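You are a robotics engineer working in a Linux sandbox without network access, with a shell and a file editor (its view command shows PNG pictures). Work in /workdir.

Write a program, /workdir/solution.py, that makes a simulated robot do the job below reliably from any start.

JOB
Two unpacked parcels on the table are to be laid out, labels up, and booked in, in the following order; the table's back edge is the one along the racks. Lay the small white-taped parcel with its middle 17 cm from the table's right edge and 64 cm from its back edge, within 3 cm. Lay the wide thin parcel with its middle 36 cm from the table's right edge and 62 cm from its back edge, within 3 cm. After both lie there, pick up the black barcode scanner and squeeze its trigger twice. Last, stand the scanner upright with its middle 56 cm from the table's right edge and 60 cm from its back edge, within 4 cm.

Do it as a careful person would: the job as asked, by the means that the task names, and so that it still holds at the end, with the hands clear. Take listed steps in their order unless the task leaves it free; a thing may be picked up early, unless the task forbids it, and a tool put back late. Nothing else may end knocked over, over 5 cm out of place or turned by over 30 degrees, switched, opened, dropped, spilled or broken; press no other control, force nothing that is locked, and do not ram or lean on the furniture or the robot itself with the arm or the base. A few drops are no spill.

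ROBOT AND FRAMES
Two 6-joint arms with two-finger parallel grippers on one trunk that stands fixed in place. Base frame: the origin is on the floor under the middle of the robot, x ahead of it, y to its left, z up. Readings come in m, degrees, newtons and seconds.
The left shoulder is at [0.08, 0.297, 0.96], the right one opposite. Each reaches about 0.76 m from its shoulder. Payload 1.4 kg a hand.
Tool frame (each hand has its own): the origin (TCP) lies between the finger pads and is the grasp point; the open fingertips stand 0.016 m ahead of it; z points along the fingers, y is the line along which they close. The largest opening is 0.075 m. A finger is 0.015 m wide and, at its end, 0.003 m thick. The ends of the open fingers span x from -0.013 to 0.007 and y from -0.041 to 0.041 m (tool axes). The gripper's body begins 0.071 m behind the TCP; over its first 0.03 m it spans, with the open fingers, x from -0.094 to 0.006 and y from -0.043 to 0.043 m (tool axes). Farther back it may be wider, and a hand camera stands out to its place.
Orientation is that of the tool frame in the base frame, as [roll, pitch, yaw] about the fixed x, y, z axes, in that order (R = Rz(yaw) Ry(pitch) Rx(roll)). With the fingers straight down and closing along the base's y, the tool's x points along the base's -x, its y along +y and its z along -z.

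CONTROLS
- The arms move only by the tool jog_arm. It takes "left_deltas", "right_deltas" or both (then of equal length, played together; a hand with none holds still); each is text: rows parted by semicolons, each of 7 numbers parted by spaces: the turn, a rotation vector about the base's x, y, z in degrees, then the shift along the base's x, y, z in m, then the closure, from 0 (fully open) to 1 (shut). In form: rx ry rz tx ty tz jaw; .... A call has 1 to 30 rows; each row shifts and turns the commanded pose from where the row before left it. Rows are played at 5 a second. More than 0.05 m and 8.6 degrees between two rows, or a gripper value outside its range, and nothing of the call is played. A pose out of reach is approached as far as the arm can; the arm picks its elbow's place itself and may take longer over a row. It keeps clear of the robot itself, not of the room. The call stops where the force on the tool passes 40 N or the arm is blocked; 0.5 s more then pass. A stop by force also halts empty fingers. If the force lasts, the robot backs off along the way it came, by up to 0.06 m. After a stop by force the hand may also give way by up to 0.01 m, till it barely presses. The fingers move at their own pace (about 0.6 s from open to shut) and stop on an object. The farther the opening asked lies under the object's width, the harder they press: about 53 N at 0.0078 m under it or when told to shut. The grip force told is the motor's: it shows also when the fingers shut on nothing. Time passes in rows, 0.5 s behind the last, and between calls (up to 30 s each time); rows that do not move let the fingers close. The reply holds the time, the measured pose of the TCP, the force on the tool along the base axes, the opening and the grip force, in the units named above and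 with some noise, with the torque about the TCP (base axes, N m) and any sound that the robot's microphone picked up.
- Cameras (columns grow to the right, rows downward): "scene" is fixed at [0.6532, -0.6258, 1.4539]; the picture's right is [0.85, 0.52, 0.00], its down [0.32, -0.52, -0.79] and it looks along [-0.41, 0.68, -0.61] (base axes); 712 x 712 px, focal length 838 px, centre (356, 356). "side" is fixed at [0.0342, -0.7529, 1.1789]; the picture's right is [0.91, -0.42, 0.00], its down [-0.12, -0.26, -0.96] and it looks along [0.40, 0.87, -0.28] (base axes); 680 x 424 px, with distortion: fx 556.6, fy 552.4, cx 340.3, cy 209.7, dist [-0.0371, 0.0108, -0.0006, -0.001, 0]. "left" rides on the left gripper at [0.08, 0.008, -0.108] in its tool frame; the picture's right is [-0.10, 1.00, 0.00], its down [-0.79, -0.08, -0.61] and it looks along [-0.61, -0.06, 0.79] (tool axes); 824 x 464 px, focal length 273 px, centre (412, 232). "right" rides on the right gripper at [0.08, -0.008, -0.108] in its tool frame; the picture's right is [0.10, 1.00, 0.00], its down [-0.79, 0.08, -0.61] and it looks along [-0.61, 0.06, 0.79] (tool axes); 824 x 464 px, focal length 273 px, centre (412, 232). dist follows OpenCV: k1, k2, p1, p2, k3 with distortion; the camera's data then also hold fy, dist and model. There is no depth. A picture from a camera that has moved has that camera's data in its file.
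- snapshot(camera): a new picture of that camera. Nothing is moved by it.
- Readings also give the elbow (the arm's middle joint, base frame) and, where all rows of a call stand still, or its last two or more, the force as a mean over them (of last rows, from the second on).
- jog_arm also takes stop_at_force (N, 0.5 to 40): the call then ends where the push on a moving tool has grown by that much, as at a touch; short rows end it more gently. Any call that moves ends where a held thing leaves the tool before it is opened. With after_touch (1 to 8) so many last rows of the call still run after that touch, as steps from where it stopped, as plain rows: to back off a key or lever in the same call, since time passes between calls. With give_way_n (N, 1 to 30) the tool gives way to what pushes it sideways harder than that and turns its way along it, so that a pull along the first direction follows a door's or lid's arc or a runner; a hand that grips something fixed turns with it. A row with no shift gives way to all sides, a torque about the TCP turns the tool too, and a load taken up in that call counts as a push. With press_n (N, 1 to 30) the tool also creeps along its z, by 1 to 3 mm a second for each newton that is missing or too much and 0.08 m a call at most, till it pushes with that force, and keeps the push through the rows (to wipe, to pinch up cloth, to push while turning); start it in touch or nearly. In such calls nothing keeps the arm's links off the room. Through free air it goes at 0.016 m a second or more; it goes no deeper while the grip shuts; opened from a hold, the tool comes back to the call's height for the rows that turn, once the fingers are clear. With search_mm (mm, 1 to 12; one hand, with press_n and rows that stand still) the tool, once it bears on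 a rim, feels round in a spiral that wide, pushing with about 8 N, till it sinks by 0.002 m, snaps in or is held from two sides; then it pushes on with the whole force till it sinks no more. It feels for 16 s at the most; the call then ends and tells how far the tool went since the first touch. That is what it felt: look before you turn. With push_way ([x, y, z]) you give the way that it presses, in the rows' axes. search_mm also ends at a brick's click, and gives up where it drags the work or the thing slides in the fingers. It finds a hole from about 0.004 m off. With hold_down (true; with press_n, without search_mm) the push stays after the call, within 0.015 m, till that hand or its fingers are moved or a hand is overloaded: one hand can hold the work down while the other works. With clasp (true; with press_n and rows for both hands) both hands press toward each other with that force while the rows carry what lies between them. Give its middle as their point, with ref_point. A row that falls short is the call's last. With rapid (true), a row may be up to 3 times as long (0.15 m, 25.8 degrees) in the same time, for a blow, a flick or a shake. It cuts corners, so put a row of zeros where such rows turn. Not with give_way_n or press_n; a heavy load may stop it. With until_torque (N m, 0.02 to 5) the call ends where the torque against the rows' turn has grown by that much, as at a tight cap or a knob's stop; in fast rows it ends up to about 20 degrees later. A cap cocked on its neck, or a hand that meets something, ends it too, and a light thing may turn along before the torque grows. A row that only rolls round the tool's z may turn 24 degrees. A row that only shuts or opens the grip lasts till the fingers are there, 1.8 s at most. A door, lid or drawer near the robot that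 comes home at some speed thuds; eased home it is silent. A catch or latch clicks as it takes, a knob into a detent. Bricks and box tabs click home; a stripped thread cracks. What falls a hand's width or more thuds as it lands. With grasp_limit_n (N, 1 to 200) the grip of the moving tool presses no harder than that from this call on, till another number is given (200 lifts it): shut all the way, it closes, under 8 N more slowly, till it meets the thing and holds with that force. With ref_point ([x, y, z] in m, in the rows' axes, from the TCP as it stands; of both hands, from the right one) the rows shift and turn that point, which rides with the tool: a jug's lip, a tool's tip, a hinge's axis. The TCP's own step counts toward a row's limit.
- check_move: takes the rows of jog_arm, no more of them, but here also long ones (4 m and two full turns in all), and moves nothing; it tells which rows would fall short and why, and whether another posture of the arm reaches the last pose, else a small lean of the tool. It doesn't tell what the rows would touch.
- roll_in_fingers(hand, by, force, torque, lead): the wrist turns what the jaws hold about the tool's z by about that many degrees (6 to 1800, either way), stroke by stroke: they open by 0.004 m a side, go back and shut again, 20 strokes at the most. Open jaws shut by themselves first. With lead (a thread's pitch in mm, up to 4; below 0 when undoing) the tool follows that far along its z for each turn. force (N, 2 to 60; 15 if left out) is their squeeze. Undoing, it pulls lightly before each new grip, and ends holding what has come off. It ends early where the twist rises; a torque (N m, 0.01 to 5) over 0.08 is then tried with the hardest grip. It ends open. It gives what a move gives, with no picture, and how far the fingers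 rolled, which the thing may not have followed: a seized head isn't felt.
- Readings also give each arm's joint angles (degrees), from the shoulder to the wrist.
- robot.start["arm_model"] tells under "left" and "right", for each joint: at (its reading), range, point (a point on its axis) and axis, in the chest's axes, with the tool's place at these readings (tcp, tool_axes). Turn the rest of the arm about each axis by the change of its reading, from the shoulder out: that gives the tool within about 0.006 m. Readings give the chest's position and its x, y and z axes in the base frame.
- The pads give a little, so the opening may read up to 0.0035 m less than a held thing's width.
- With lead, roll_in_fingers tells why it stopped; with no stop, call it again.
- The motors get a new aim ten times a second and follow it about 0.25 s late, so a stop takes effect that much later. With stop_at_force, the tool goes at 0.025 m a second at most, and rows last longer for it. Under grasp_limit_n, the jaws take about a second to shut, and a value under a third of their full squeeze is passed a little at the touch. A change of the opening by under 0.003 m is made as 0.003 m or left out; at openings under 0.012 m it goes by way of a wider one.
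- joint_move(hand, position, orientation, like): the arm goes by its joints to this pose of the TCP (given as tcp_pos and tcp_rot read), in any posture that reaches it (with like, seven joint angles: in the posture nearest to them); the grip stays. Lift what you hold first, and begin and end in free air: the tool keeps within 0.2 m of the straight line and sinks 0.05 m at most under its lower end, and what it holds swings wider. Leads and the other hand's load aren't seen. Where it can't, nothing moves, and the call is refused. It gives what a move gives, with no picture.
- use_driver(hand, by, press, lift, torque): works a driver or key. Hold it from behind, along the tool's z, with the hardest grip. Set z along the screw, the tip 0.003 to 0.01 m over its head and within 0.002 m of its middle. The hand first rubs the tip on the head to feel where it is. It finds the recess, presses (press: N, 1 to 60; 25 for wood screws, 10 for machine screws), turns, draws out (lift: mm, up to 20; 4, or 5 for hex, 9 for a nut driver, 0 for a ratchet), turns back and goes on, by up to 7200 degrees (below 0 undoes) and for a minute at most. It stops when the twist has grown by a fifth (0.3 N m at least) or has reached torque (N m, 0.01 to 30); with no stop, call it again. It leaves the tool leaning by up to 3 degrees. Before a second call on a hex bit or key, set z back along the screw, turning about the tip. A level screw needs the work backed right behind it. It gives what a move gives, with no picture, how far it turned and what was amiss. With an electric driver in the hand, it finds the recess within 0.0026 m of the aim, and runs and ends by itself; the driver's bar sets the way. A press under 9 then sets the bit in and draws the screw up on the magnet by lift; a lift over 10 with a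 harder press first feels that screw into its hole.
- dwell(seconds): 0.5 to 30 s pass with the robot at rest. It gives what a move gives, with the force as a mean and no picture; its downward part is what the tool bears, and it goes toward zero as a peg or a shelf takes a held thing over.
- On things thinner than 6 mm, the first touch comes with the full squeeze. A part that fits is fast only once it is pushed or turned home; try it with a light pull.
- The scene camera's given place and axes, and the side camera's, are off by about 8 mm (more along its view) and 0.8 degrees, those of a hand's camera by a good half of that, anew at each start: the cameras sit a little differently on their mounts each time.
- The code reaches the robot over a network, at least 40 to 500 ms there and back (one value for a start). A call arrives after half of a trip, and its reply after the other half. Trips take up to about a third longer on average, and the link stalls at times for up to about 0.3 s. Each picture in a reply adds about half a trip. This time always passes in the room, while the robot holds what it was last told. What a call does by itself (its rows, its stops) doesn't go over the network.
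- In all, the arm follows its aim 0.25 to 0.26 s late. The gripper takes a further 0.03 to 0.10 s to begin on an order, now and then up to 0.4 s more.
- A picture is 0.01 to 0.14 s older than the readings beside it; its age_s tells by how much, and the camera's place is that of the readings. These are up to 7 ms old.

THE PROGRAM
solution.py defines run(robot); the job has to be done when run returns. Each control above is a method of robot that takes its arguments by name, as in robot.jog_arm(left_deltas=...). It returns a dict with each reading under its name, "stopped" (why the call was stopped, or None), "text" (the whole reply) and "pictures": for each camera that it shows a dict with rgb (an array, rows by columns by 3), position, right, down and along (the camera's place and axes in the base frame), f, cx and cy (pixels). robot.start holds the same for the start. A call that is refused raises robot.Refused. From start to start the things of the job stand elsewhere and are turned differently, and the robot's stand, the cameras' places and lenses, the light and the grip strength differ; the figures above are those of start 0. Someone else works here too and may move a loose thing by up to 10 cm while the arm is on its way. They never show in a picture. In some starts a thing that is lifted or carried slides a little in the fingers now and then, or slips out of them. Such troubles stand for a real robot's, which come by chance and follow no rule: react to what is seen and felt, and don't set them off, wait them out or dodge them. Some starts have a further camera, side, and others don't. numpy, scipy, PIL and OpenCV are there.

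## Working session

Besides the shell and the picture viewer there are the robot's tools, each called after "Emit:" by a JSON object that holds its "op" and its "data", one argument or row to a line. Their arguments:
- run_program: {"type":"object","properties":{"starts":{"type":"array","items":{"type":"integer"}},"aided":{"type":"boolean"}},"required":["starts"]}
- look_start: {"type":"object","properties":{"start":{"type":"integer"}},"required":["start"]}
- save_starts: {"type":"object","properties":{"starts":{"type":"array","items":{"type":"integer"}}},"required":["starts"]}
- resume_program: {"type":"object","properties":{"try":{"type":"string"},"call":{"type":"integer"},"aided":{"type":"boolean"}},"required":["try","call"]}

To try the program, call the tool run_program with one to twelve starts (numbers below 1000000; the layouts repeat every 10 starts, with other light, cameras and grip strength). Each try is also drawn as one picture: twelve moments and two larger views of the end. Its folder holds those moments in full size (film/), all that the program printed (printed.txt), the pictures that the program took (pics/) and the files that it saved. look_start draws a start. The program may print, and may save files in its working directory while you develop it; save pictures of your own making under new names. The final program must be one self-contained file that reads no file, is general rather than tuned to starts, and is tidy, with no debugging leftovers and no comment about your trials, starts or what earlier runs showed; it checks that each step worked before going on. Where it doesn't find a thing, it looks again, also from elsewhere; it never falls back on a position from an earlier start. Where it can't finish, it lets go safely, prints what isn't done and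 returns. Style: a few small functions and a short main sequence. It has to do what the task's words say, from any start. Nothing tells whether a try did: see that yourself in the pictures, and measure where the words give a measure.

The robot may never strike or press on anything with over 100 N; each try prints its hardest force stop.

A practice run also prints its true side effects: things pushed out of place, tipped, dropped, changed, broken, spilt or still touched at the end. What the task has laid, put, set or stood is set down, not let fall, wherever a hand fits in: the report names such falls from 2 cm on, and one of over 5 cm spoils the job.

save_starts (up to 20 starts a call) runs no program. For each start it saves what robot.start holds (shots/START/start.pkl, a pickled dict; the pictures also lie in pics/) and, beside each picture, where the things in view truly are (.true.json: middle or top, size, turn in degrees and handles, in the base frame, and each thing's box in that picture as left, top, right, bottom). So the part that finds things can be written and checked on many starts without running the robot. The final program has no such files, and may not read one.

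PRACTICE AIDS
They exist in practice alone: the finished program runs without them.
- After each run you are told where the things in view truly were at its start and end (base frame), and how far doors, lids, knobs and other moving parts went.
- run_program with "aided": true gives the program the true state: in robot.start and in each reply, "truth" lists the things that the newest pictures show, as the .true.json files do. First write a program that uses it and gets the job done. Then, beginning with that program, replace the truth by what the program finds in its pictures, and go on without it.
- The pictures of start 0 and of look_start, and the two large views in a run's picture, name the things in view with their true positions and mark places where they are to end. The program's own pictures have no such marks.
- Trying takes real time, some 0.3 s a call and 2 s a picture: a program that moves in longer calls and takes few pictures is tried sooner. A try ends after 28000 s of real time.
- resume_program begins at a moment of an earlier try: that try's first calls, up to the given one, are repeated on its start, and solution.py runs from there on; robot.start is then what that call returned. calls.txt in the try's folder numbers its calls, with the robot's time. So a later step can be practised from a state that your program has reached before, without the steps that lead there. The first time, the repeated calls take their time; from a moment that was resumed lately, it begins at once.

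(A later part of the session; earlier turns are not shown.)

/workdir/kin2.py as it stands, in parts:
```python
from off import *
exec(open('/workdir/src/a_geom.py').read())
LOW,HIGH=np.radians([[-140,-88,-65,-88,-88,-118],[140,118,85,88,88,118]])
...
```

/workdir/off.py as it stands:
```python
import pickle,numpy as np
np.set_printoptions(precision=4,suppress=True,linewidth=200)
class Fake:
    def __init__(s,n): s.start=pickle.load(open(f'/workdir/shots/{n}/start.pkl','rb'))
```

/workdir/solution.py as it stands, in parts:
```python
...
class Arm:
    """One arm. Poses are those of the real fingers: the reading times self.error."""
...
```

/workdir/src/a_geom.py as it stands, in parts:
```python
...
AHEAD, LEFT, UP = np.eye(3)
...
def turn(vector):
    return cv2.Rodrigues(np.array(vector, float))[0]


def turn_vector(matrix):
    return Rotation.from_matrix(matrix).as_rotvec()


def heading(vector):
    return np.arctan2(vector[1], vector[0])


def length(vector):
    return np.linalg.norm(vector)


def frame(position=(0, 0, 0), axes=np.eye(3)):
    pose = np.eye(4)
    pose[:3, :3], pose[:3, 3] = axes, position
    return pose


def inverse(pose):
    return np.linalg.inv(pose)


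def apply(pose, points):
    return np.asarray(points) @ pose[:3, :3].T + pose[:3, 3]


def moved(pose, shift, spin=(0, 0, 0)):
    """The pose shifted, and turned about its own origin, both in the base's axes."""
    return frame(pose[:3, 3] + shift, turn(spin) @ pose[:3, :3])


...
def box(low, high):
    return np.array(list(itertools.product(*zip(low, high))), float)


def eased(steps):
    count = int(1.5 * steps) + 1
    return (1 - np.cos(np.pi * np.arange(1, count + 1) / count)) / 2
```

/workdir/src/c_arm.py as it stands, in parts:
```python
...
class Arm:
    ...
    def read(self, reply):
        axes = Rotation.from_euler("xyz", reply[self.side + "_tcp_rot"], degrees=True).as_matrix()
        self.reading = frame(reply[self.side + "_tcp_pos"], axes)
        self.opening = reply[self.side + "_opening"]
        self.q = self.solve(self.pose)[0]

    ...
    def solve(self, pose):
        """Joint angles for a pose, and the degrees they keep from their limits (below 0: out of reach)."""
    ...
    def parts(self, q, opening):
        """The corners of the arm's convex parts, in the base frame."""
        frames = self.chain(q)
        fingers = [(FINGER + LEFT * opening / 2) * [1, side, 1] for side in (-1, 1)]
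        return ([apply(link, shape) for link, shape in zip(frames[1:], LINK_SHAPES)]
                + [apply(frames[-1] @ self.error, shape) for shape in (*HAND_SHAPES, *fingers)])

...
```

View /workdir/view/a.png

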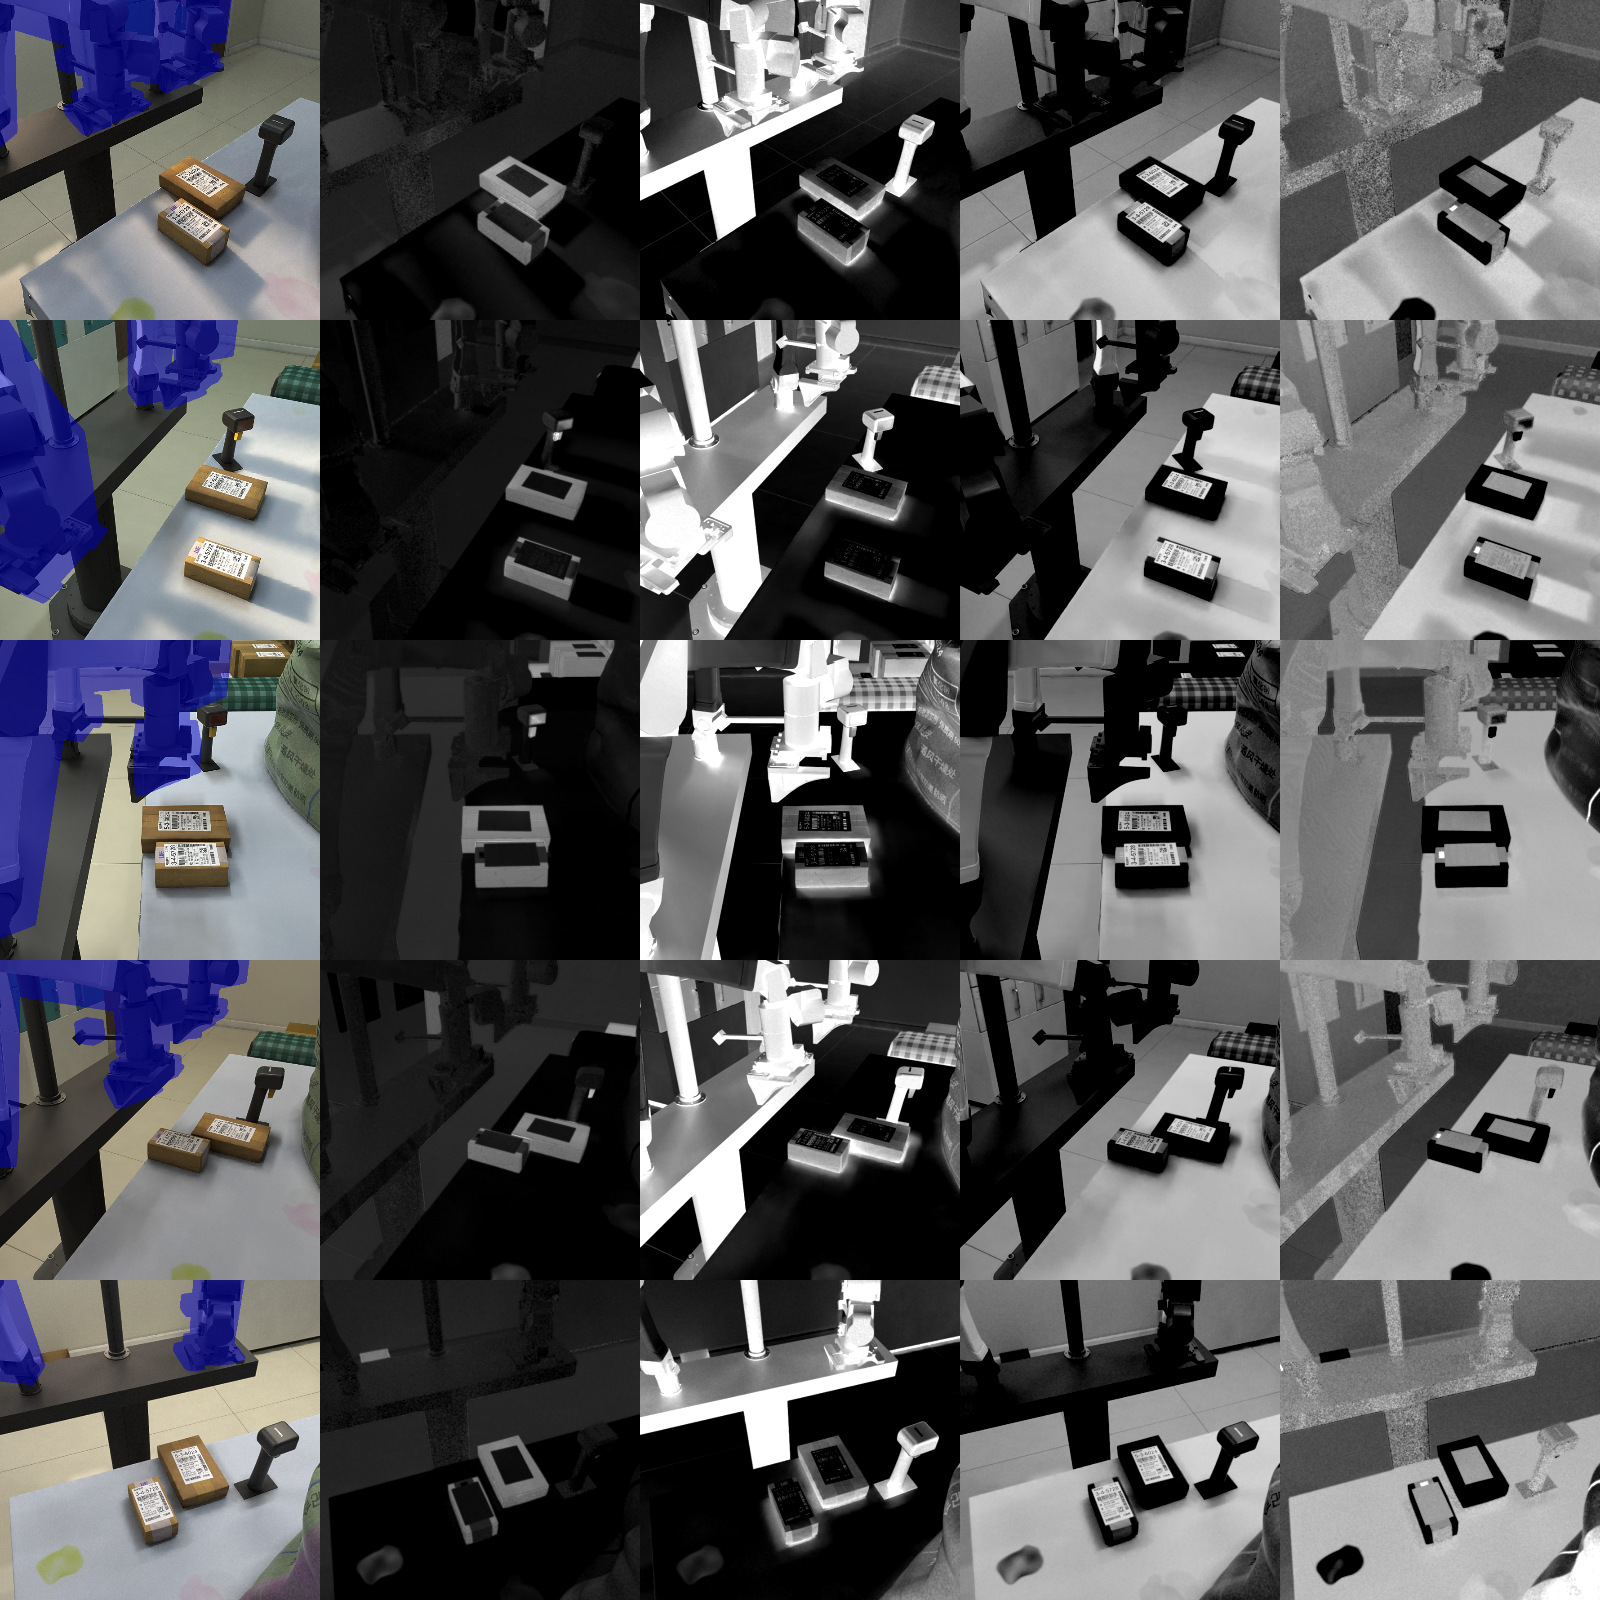

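View /workdir/view/b.png

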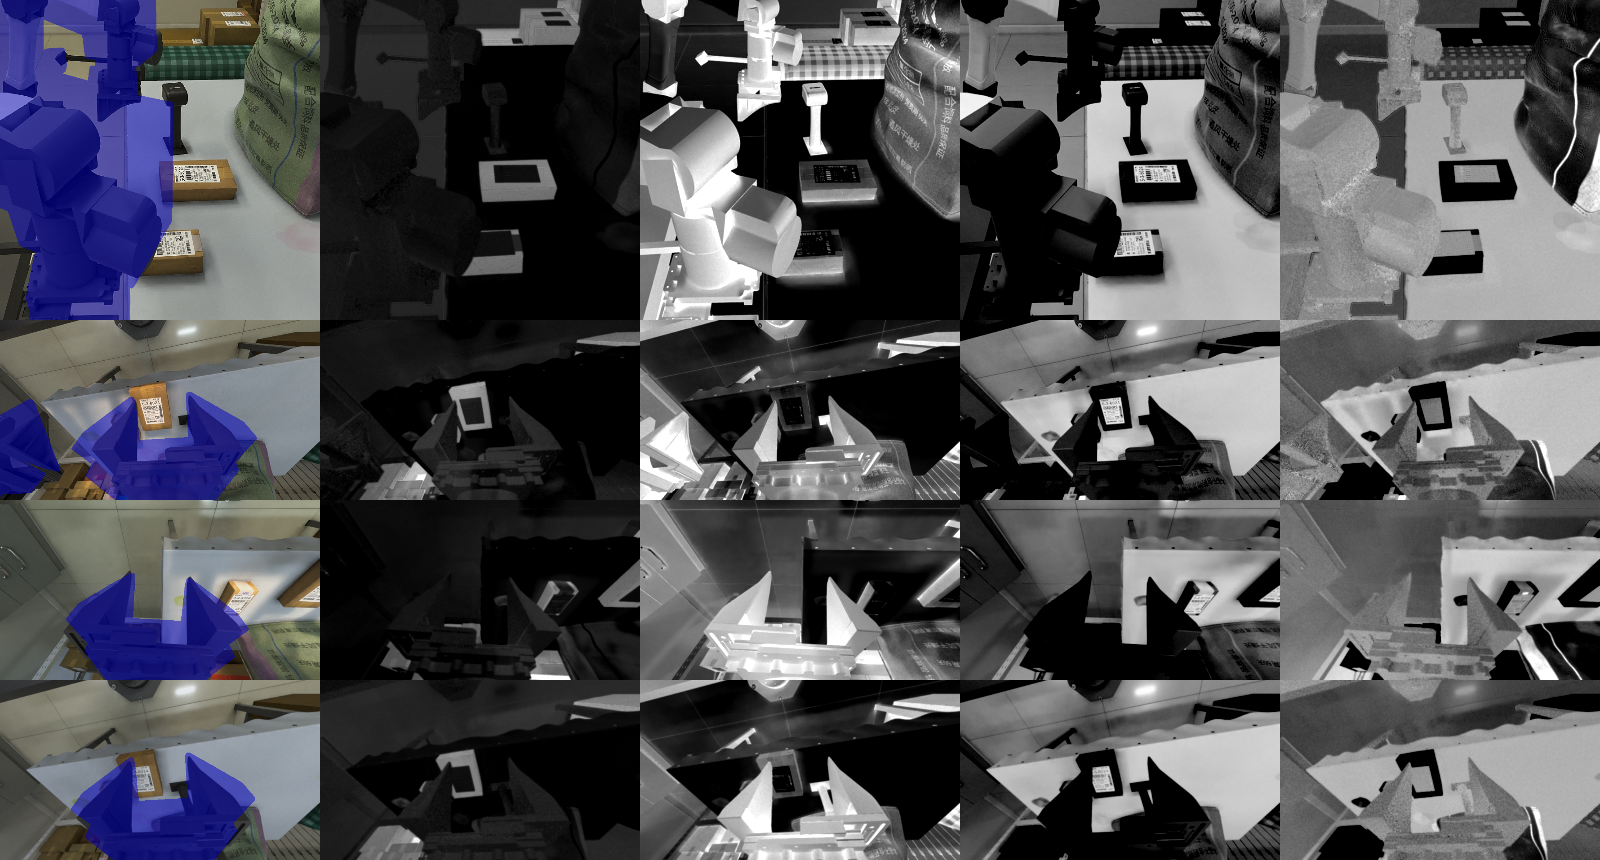

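```bash
cd /workdir; cat > src/b_things.py <<'E'

# ---------------------------------------------------------------- the things

TABLE_HEIGHT = 0.75
TABLE_HALF = np.array([0.4075, 0.632, 0.0])
# Weights on the logarithms of red, green and blue that make a thing stand out by about 1.
BROWN, BLACK, CLOTH, BLUISH = [2, -1, -1], [-0.7, -0.3, 0], [-1.3, 0.7, 2.7], [0.4, -5, 5.8]


class Thing:
    """A rigid thing of convex parts, with labels of another colour; its origin is the middle of its underside."""

    def __init__(self, name, colour, parts, labels=(), spacing=0.004):
        self.name, self.colour, self.parts, self.labels, self.spacing = name, colour, parts, labels, spacing
        corners = np.concatenate(parts)
        self.middle = (corners.min(0) + corners.max(0)) / 2
        self.radius = np.linalg.norm(corners - self.middle, axis=1).max()
        self.pose = None

    @property
    def place(self):
        return apply(self.pose, self.middle)

    def distance(self, points):
        """How far the nearest of the points is from the boxes round the parts."""
        local = apply(inverse(self.pose), points)
        beyond = np.array([np.maximum(part.min(0) - local, local - part.max(0)) for part in self.parts])
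        return (np.linalg.norm(np.maximum(beyond, 0), axis=2) + np.minimum(beyond.max(2), 0)).min()


def make_table():
    return Thing("table", CLOTH, [filled(box(-TABLE_HALF, TABLE_HALF)[::2], 40)], spacing=0.008)


def make_parcel(name, size, label):
    (x, y, z), (u, v) = size, label
    return Thing(name, BROWN, [box([-x / 2, -y / 2, 0], [x / 2, y / 2, z])], [box([-u / 2, -v / 2, z], [u / 2, v / 2, z])])


def make_scanner():
    """Foot, handle and rounded head; x points the way the trigger faces."""
    ring = np.linspace(0, 2 * np.pi, 16, endpoint=False)
    handle = [(x + long * np.cos(a), wide * np.sin(a), z) for a in ring
              for x, z, long, wide in ((-0.010, 0.003, 0.0188, 0.0175), (0.0053, 0.145, 0.0174, 0.0153))]
    corners = ((0.050, 0.183, 0), (0.004, 0.1685, 0.0146), (-0.0025, 0.160, 0.008), (0.050, 0.152, 0))
    head = [(x + reach * np.cos(a), side * (0.0255 + 0.007 * np.sin(b)), z + reach * np.sin(a))
            for k, (x, z, radius) in enumerate(corners) for a in (k + np.linspace(0, 1, 4)) * np.pi / 2
            for b in np.linspace(0, np.pi / 2, 3) for reach in [radius + 0.007 * np.cos(b)] for side in (-1, 1)]
    foot = box([-0.057, -0.0275, 0], [0.0455, 0.0275, 0.003])
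    return Thing("scanner", BLACK, [foot, np.array(handle), np.array(head)])

E
python3 - <<'E'
s=open('src/a_geom.py').read()
s=s.replace('''def eased(steps):''','''def filled(corners, steps=4):
    """Points along all the lines between a convex part's corners."""
    first, second = np.triu_indices(len(corners), 1)
    share = np.linspace(0, 1, steps + 1)[:, None, None]
    return (corners[first] * share + corners[second] * (1 - share)).reshape(-1, 3)


def eased(steps):''')
open('src/a_geom.py','w').write(s)
E
cat > src/d_vision.py <<'E'

# ---------------------------------------------------------------- seeing

WORK_AREA = np.array([(x, y, TABLE_HEIGHT) for x in np.arange(0.38, 0.62, 0.01) for y in np.arange(-0.34, 0.5, 0.01)])


def camera_pose(picture):
    axes = np.c_[picture["right"], picture["down"], picture["along"]]
    return frame(picture["position"], turn(turn_vector(axes)))


class Pinhole:
    def __init__(self, pose, focal, size, centre):
        self.pose, self.focal, self.size, self.centre = pose, focal, np.array(size), np.array(centre)

    @property
    def matrix(self):
        return np.c_[[self.focal, 0, 0], [0, self.focal, 0], [*self.centre, 1]] @ self.pose[:3, :3].T

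    def pixels(self, local):
        return self.centre + self.focal * local[..., :2] / np.maximum(local[..., 2:], 0.005)

    def cover(self, parts, pose=np.eye(4), rim=0):
        """The pixels that convex parts take up, with a rim."""
        mask, relative = np.zeros(self.size[::-1], np.uint8), inverse(self.pose) @ pose
        for part in parts:
            local = apply(relative, part)
            if (local[:, 2] > 0.02).sum() > 2:
                hull = cv2.convexHull(np.int32(self.pixels(local[local[:, 2] > 0.02]).round()))
                cv2.fillConvexPoly(mask, hull, 1)
        return cv2.dilate(mask, np.ones((2 * rim + 1, 2 * rim + 1), np.uint8)) > 0

    def toward(self, point, radius, grain):
        """A camera in the same place that looks straight at a point, with pixels of a given size there."""
        ray, half = point - self.pose[:3, 3], int(radius / grain)
        axes = Rotation.align_vectors([ray], [UP])[0].as_matrix()
        return Pinhole(frame(self.pose[:3, 3], axes), length(ray) / grain, [2 * half + 1] * 2, [half] * 2)


class FixedCamera:
    def __init__(self, picture):
        self.pose, self.mount = camera_pose(picture), np.eye(4)


class View(Pinhole):
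    """A picture, what carries its camera, and where the arms hide the scene."""

    def __init__(self, picture, carrier, arms=()):
        self.carrier, self.focal = carrier, picture["f"]
        self.centre = np.array([picture["cx"], picture["cy"]]) - 0.5
        self.logs = np.log(cv2.GaussianBlur(np.float32(picture["rgb"]), (0, 0), 0.8) + 10)
        self.size = np.array(self.logs.shape[1::-1])
        self.arms = self.cover([filled(part) for arm in arms for part in arm.parts(arm.q, arm.opening)], rim=4)

    @property
    def pose(self):
        return self.carrier.pose @ self.carrier.mount

    def shade(self, colour):
        """How much each pixel has of a colour; not a number where the arms are."""
        return np.where(self.arms, np.nan, self.logs @ np.float32(colour))

    def sample(self, image, pixels):
        return map_coordinates(image, np.moveaxis(pixels, -1, 0)[::-1], order=1, cval=np.nan)

    def standout(self, colour):
        """How much more each pixel has of a colour than the table's cloth."""
        shade = self.shade(colour)
        cloth = self.sample(shade, self.pixels(apply(inverse(self.pose), WORK_AREA)))
        return shade - np.nanpercentile(np.r_[cloth, np.nanmedian(shade)], 40)

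    def locate(self, thing, spots, turns, reach, hiding=(), grain=0.004):
        """Match the thing's silhouette, turned by each of the angles, within reach of each of the poses.

        Gives the best score (1 is perfect) and that pose.
        """
        mask = np.clip((self.standout(thing.colour) - 0.45) / 0.4, 0, 1)
        for other in hiding:
            mask[self.cover(other.parts, other.pose)] = np.nan
        mask, best = np.float32(np.nan_to_num(mask, nan=0.3)), (0, spots[0])
        for spot in spots:
            middle = apply(spot, thing.middle)
            wide, close = (self.toward(middle, 1.2 * thing.radius + 0.012 + more, grain) for more in (reach, 0))
            if apply(inverse(self.pose), middle)[2] < 0.3 * length(middle - self.pose[:3, 3]):
                continue
            patch = cv2.warpPerspective(mask, wide.matrix @ inverse(self.matrix), wide.size, borderValue=0.3)
            patch = cv2.GaussianBlur(patch, (0, 0), 0.7)
            for angle in turns if patch.max() > 0.6 else ():
                pose = moved(spot, 0, UP * np.radians(angle))
                pose = moved(pose, middle - apply(pose, thing.middle))
                inside = close.cover(thing.parts, pose) & ~close.cover(thing.labels, pose)
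                outside = close.cover(thing.parts, pose, rim=3) & ~inside
                template = np.float32(inside / inside.sum() - outside / outside.sum())
                _, score, _, corner = cv2.minMaxLoc(cv2.matchTemplate(patch, template, cv2.TM_CCORR))
                ray = inverse(wide.matrix) @ [*(corner + close.centre), 1]
                if score > best[0] and ray[2] * (middle - self.pose[:3, 3])[2] > 0:
                    best = score, moved(pose, self.pose[:3, 3] + ray * (middle - self.pose[:3, 3])[2] / ray[2] - middle)
        return best

    def table_edge(self, starts, ends, inward):
        """Of the lines from starts to ends, the one with cloth on its inner side only: its score and number."""
        cloth = np.clip(self.standout(BLUISH) / 0.5 + 1.3, 0, 1)
        line = np.linspace(starts, ends, 60, axis=1)
        inner, outer = (np.array([self.sample(cloth, self.pixels(apply(inverse(self.pose), line + gap * inward)))
                                  for gap in side * np.array([0.005, 0.012, 0.025])]) for side in (1, -1))
        scores = np.nan_to_num(inner - outer).mean((0, 2))
        return scores.max(), scores.argmax()

    def outline(self, thing):
        """Points on the outlines of a thing's parts (camera frame), outward normals and part numbers."""
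        points, normals, numbers = [np.zeros((0, 3))], [np.zeros((0, 2))], []
        for number, part in enumerate(thing.parts):
            local = apply(inverse(self.pose) @ thing.pose, part)
            local = local[local[:, 2] > 0.02]
            if len(local) < 3:
                continue
            hull = local[cv2.convexHull(np.float32(self.pixels(local)), returnPoints=False)[:, 0]]
            edges = np.roll(hull, -1, 0) - hull
            across = (np.roll(self.pixels(hull), -1, 0) - self.pixels(hull))[:, ::-1] * [1, -1]
            ends = np.cumsum(np.linalg.norm(edges, axis=1))
            along = np.arange(0, ends[-1], thing.spacing)
            k = np.searchsorted(ends, along, side="right")
            points.append(hull[k] + edges[k] * (1 - (ends[k] - along) / np.linalg.norm(edges[k], axis=1))[:, None])
            normals.append(across[k] / (np.linalg.norm(across[k], axis=1, keepdims=True) + 1e-9))
            numbers += [number] * len(k)
        return np.concatenate(points), np.concatenate(normals), np.array(numbers)

    def edges(self, thing, hiding, reach):
        """Look across the free stretches of the thing's outline for its edges.

        Gives the outline's points, the directions looked in, how far off each edge is (m),
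        how exactly that can be told (m) and how clear the edge is (0 to 1).
        """
        points, normals, numbers = self.outline(thing)
        pixels, shade = self.pixels(points), self.shade(thing.colour)
        keep = np.isfinite(self.sample(shade, pixels))
        for other in hiding:
            for number, part in enumerate(other.parts):
                covered = self.sample(np.float32(self.cover([part], other.pose, 2)), pixels) > 0
                keep &= ~covered | ((numbers == number) & (other is thing))
        points, normals, pixels, depth = points[keep], normals[keep], pixels[keep], points[keep, 2]
        offsets = (reach * self.focal * (1 / depth + 0.7) + 1)[:, None] * np.linspace(-1, 1, 33)
        inside, outside = (self.sample(shade, pixels[:, None] + (offsets + side)[..., None] * normals[:, None])
                           for side in (-1.5, 1.5))
        drop = np.nan_to_num(inside - outside)
        best = np.argmax(drop * (1 - 0.5 * np.linspace(-1, 1, 33) ** 2), axis=1)[:, None]
        peak = np.take_along_axis(drop, best, 1)
        near = np.abs(offsets - np.take_along_axis(offsets, best, 1)) < 2.5
        weights = np.maximum(drop - 0.6 * peak, 0) * near + 1e-9
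        miss = (weights * offsets).sum(1) / weights.sum(1) * depth / self.focal
        pull = np.c_[normals, -(normals * points[:, :2]).sum(1) / depth]
        return (apply(self.pose, points), pull @ self.pose[:3, :3].T, miss,
                np.hypot(0.0006, 0.7 * depth / self.focal), np.clip(3 * peak[:, 0] - 0.3, 0, 1))


def leeway(shift, degrees, level=False):
    """How far a body may be from its assumed pose; a level one stays flat on the table."""
    return np.repeat([shift, np.radians(degrees)], 3) * ([1, 1, 0, 0, 0, 1] if level else 1)


def fit(views, things, hiding, free, reaches=(0.012, 0.009, 0.006, 0.004, 0.003)):
    """Move the free bodies, things and cameras alike, until the things' outlines lie on the pictures' edges.

    Gives for each thing the share of its visible outline that found an edge.
    """
    scale, total = np.concatenate(list(free.values())), np.zeros(6 * len(free))
    for reach in reaches:
        found = [(view, thing, *view.edges(thing, hiding, reach)) for view in views for thing in things]
        slopes = np.concatenate([
            np.hstack([((body is thing) - (body is view.carrier))
                       * np.c_[pull, np.cross(points - body.pose[:3, 3], pull)] for body in free])
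            for view, thing, points, pull, *_ in found]) * scale
        miss, spread, clear = (np.concatenate([each[k] for each in found]) for k in (4, 5, 6))
        step = np.zeros(len(total))
        for width in (0.7, 0.4, 0.25, 0.15):
            weights = 0.2 * clear / spread ** 2 / (1 + ((miss - slopes @ step) / (spread + width * reach)) ** 2) ** 2
            step = np.linalg.solve(slopes.T * weights @ slopes + np.eye(len(total)), slopes.T * weights @ miss - total)
        total += step
        for body, change in zip(free, (step * scale).reshape(-1, 2, 3)):
            body.pose = moved(body.pose, *change)
    hits = clear * (np.abs(miss - slopes @ step) < 2 * spread)
    owners = np.concatenate([np.full(len(each[4]), things.index(each[1])) for each in found])
    return {thing: hits[owners == k].sum() / ((owners == k).sum() + 10) for k, thing in enumerate(things)}

E
cat > t_vis.py <<'E'
from off import *
import json,time,sys
for f in 'a_geom b_things c_arm d_vision'.split(): exec(open(f'src/{f}.py').read())
def truth(n):
    T={}
    for c in('scene','left','right'):
        for o in json.load(open(f'shots/{n}/pics/000_{c}.true.json'))['things']: T[o['name']]=o
    return T
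for n in range(20):
    r=Fake(n);T=truth(n);arms=[Arm(r,'left'),Arm(r,'right')];P=r.start['pictures']
    cam=FixedCamera(P['scene']);v=View(P['scene'],cam,arms)
    table=make_table();slim=make_parcel('slim',[.145,.0804,.0514],[.145,.064]);wide=make_parcel('wide',[.195,.1254,.0414],[.11,.07]);sc=make_scanner()
    t0=time.time();out=[]
    xs=np.arange(0.2,0.5,0.004)
    s,k=v.table_edge(np.c_[xs,0*xs-0.35,0*xs+.75],np.c_[xs,0*xs+0.7,0*xs+.75],AHEAD)
    out.append(f"front {s:.2f} {(xs[k]+.4075-T['sorting table']['centre'][0])*1000:.0f}")
    spots=[frame([xs[k]+x,y,.75]) for x in np.arange(0.05,0.36,0.1) for y in np.arange(-.4,.65,.1)];done=[]
    for th,nm,ang in((wide,'thin flat parcel',range(-90,90,15)),(slim,'slim white-taped parcel',range(-90,90,15)),(sc,'barcode scanner',range(0,360,20))):
        s0,p=v.locate(th,spots,ang,0.06,done)
        s,th.pose=v.locate(th,[p],range(0,360,10),0.02,done,0.0025)
        s2=v.locate(th,[q for q in spots if length(q[:3,3]-th.pose[:3,3])>0.13],ang,0.06,done)[0]
        s3=v.locate(th,[th.pose],range(60,301,10) if th is sc else range(40,141,10),0.02,done,0.0025)[0]
        done.append(th)
        e=(np.degrees(heading(th.pose[:3,0]))-(T[nm]['yaw']-90 if th is sc else 0)+180)%360-180
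        if th is not sc: e=(e+90)%180-90
        out.append(f"{th.name} {s0:.2f} {s:.2f}/{s2:.2f}/{s3:.2f} {((th.pose[:2,3]-T[nm]['centre'][:2])*1000).round()} {e:.0f}")
    print(n,' | '.join(out),f'{time.time()-t0:.1f}s',flush=True)
E
python3 t_vis.py
```

```text
0 front 1.00 33 | wide 0.65 0.66/0.34/0.36 [ 24. -17.] 0 | slim 0.65 0.62/0.26/0.38 [ 22. -12.] 0 | scanner 0.74 0.73/0.50/0.54 [ 27. -29.] 9 4.0s
1 front 0.47 32 | wide 0.80 0.84/0.24/0.36 [25.  1.] 0 | slim 0.37 0.40/0.18/0.10 [22. -0.] 0 | scanner 0.67 0.70/0.45/0.56 [30. -3.] 3 3.4s
2 front 0.90 10 | wide 0.78 0.85/0.36/0.44 [ 8. -5.] 0 | slim 0.74 0.75/0.40/0.49 [ 7. -3.] 0 | scanner 0.70 0.71/0.60/0.53 [ 8. -9.] 2 4.9s
3 front 0.75 6 | wide 0.81 0.85/0.37/0.42 [4. 0.] 0 | slim 0.61 0.62/0.36/0.33 [-1.  1.] 0 | scanner 0.77 0.81/0.57/0.61 [  8. -10.] -2 3.4s
4 front 0.28 9 | wide 0.80 0.82/0.28/0.39 [-1. -4.] 0 | slim 0.54 0.56/0.19/0.35 [ 2. -4.] 0 | scanner 0.73 0.75/0.44/0.57 [-1. -7.] -5 3.8s
5 front 0.86 2 | wide 0.79 0.85/0.35/0.44 [ 1. 20.] 0 | slim 0.73 0.73/0.39/0.45 [ 3. 14.] 0 | scanner 0.74 0.79/0.58/0.68 [ 2. 23.] 1 4.8s
6 front 0.43 -3 | wide 0.79 0.83/0.33/0.39 [ 2. -0.] 0 | slim 0.71 0.72/0.20/0.30 [ 3. -4.] 0 | scanner 0.77 0.83/0.34/0.61 [-3.  2.] -0 5.0s
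7 front 0.96 -4 | wide 0.79 0.81/0.37/0.46 [-3. 30.] 0 | slim 0.71 0.70/0.41/0.50 [-6. 23.] 0 | scanner 0.68 0.70/0.52/0.56 [-2. 38.] -6 4.6s
8 front 0.50 -8 | wide 0.77 0.79/0.36/0.41 [-11.   9.] 0 | slim 0.73 0.74/0.33/0.45 [-6.  6.] 0 | scanner 0.78 0.82/0.66/0.65 [-9.  9.] 2 4.9s
9 front 0.30 202 | wide 0.22 0.28/0.20/0.24 [  48. -135.] -10 | slim 0.32 0.33/0.31/0.21 [109. 109.] -75 | scanner 0.57 0.58/0.30/0.52 [ -8. -37.] -8 3.8s
10 front 0.87 -3 | wide 0.63 0.68/0.38/0.36 [-4. -1.] 0 | slim 0.56 0.58/0.19/0.34 [-0. -6.] 0 | scanner 0.75 0.78/0.69/0.62 [-0. -4.] -1 4.6s
11 front 0.32 16 | wide 0.71 0.84/0.39/0.39 [6. 8.] 0 | slim 0.21 0.40/0.21/0.26 [-207.   17.] 0 | scanner 0.68 0.61/0.58/0.56 [12.  5.] -7 4.3s
12 front 0.93 14 | wide 0.78 0.82/0.28/0.42 [12.  4.] 0 | slim 0.62 0.61/0.38/0.38 [5. 5.] 0 | scanner 0.81 0.82/0.56/0.57 [13. -0.] 2 4.7s
13 front 0.56 18 | wide 0.78 0.82/0.19/0.35 [16.  5.] 0 | slim 0.34 0.37/0.18/0.09 [15.  5.] 0 | scanner 0.66 0.68/0.39/0.58 [16.  6.] 7 3.2s
14 front 0.84 -7 | wide 0.74 0.76/0.43/0.46 [-10.  -4.] 0 | slim 0.73 0.67/0.45/0.53 [-14.  -2.] 0 | scanner 0.64 0.60/0.64/0.51 [-11. -14.] -5 3.6s
15 front 0.05 70 | wide 0.64 0.65/0.32/0.36 [ -1. -30.] 0 | slim 0.58 0.56/0.38/0.31 [ -1. -22.] 0 | scanner 0.54 0.58/0.45/0.46 [  6. -41.] 1 3.9s
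16 front 0.45 9 | wide 0.78 0.85/0.32/0.38 [8. 3.] 0 | slim 0.62 0.65/0.19/0.22 [ 6. -0.] 0 | scanner 0.79 0.82/0.26/0.62 [11.  5.] -0 3.9s
17 front 0.40 4 | wide 0.78 0.80/0.63/0.45 [12.  7.] 0 | slim 0.75 0.73/0.35/0.44 [15.  4.] 0 | scanner 0.68 0.68/0.43/0.59 [9. 1.] -6 4.6s
18 front 0.54 4 | wide 0.81 0.83/0.37/0.44 [ 1. -1.] 0 | slim 0.69 0.70/0.39/0.48 [-0. -4.] 0 | scanner 0.77 0.78/0.63/0.64 [ 5. -6.] 2 4.8s
19 front 0.81 9 | wide 0.68 0.68/0.43/0.33 [  3. -41.] 0 | slim 0.64 0.61/0.24/0.41 [  5. -36.] 0 | scanner 0.61 0.65/0.47/0.56 [  1. -60.] 2 4.4s
```

```bash
cd /workdir; ls; ls src; wc -l src/*; cat src/a_geom.py src/b_things.py
```

```text
exp1.py
exp2.py
exp3.py
exp4.py
exp5.py
exp6.py
explib.py
feas.py
feas2.py
fit0.py
kin.py
kin2.py
m1.pkl
m1.py
m2.py
meet.py
mont.py
off.py
pics
runs
shots
solution.py
src
start0
t_feat.py
t_vis.py
view
a_geom.py
b_things.py
c_arm.py
d_vision.py
   87 src/a_geom.py
   51 src/b_things.py
  126 src/c_arm.py
  184 src/d_vision.py
  448 total
"""Slide two parcels to their places, squeeze the scanner's trigger twice and stand the scanner up.

The parcels are too wide for the jaws, so a fingertip presses on them and slides them. The left
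hand lifts the scanner by its head and the right hand pinches trigger and handle together.
Things and the hands' own pose errors are measured by fitting outlines to the pictures.
"""
import itertools

import cv2
import numpy as np
from scipy.ndimage import map_coordinates
from scipy.spatial.transform import Rotation

AHEAD, LEFT, UP = np.eye(3)


class Trouble(Exception):
    """A step that cannot be finished."""


# ---------------------------------------------------------------- geometry

def turn(vector):
    return cv2.Rodrigues(np.array(vector, float))[0]


def turn_vector(matrix):
    return Rotation.from_matrix(matrix).as_rotvec()


def heading(vector):
    return np.arctan2(vector[1], vector[0])


def length(vector):
    return np.linalg.norm(vector)


def frame(position=(0, 0, 0), axes=np.eye(3)):
    pose = np.eye(4)
    pose[:3, :3], pose[:3, 3] = axes, position
    return pose


def inverse(pose):
    return np.linalg.inv(pose)


def apply(pose, points):
    return np.asarray(points) @ pose[:3, :3].T + pose[:3, 3]


def moved(pose, shift, spin=(0, 0, 0)):
    """The pose shifted, and turned about its own origin, both in the base's axes."""
    return frame(pose[:3, 3] + shift, turn(spin) @ pose[:3, :3])


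def between(start, goal):
    """The shift and the rotation vector that lead from one pose to another."""
    return goal[:3, 3] - start[:3, 3], turn_vector(goal[:3, :3] @ start[:3, :3].T)


def backed(pose, distance):
    return pose @ frame(-distance * UP)


def tool_pose(position, azimuth, tilt, roll=0):
    """Fingers leaning from straight down by tilt toward azimuth (all angles in degrees)."""
    azimuth, tilt, roll = np.radians([azimuth, tilt, roll])
    return frame(position, turn(UP * azimuth) @ turn(LEFT * (np.pi - tilt)) @ turn(UP * roll))


def box(low, high):
    return np.array(list(itertools.product(*zip(low, high))), float)


def filled(corners, steps=4):
    """Points along all the lines between a convex part's corners."""
    first, second = np.triu_indices(len(corners), 1)
    share = np.linspace(0, 1, steps + 1)[:, None, None]
    return (corners[first] * share + corners[second] * (1 - share)).reshape(-1, 3)


def eased(steps):
    count = int(1.5 * steps) + 1
    return (1 - np.cos(np.pi * np.arange(1, count + 1) / count)) / 2


# ---------------------------------------------------------------- the things

TABLE_HEIGHT = 0.75
TABLE_HALF = np.array([0.4075, 0.632, 0.0])
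# Weights on the logarithms of red, green and blue that make a thing stand out by about 1.
BROWN, BLACK, CLOTH, BLUISH = [2, -1, -1], [-0.7, -0.3, 0], [-1.3, 0.7, 2.7], [0.4, -5, 5.8]


class Thing:
    """A rigid thing of convex parts, with labels of another colour; its origin is the middle of its underside."""

    def __init__(self, name, colour, parts, labels=(), spacing=0.004):
        self.name, self.colour, self.parts, self.labels, self.spacing = name, colour, parts, labels, spacing
        corners = np.concatenate(parts)
        self.middle = (corners.min(0) + corners.max(0)) / 2
        self.radius = np.linalg.norm(corners - self.middle, axis=1).max()
        self.pose = None

    @property
    def place(self):
        return apply(self.pose, self.middle)

    def distance(self, points):
        """How far the nearest of the points is from the boxes round the parts."""
        local = apply(inverse(self.pose), points)
        beyond = np.array([np.maximum(part.min(0) - local, local - part.max(0)) for part in self.parts])
        return (np.linalg.norm(np.maximum(beyond, 0), axis=2) + np.minimum(beyond.max(2), 0)).min()


def make_table():
    return Thing("table", CLOTH, [filled(box(-TABLE_HALF, TABLE_HALF)[::2], 40)], spacing=0.008)


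def make_parcel(name, size, label):
    (x, y, z), (u, v) = size, label
    return Thing(name, BROWN, [box([-x / 2, -y / 2, 0], [x / 2, y / 2, z])], [box([-u / 2, -v / 2, z], [u / 2, v / 2, z])])


def make_scanner():
    """Foot, handle and rounded head; x points the way the trigger faces."""
    ring = np.linspace(0, 2 * np.pi, 16, endpoint=False)
    handle = [(x + long * np.cos(a), wide * np.sin(a), z) for a in ring
              for x, z, long, wide in ((-0.010, 0.003, 0.0188, 0.0175), (0.0053, 0.145, 0.0174, 0.0153))]
    corners = ((0.050, 0.183, 0), (0.004, 0.1685, 0.0146), (-0.0025, 0.160, 0.008), (0.050, 0.152, 0))
    head = [(x + reach * np.cos(a), side * (0.0255 + 0.007 * np.sin(b)), z + reach * np.sin(a))
            for k, (x, z, radius) in enumerate(corners) for a in (k + np.linspace(0, 1, 4)) * np.pi / 2
            for b in np.linspace(0, np.pi / 2, 3) for reach in [radius + 0.007 * np.cos(b)] for side in (-1, 1)]
    foot = box([-0.057, -0.0275, 0], [0.0455, 0.0275, 0.003])
    return Thing("scanner", BLACK, [foot, np.array(handle), np.array(head)])
```

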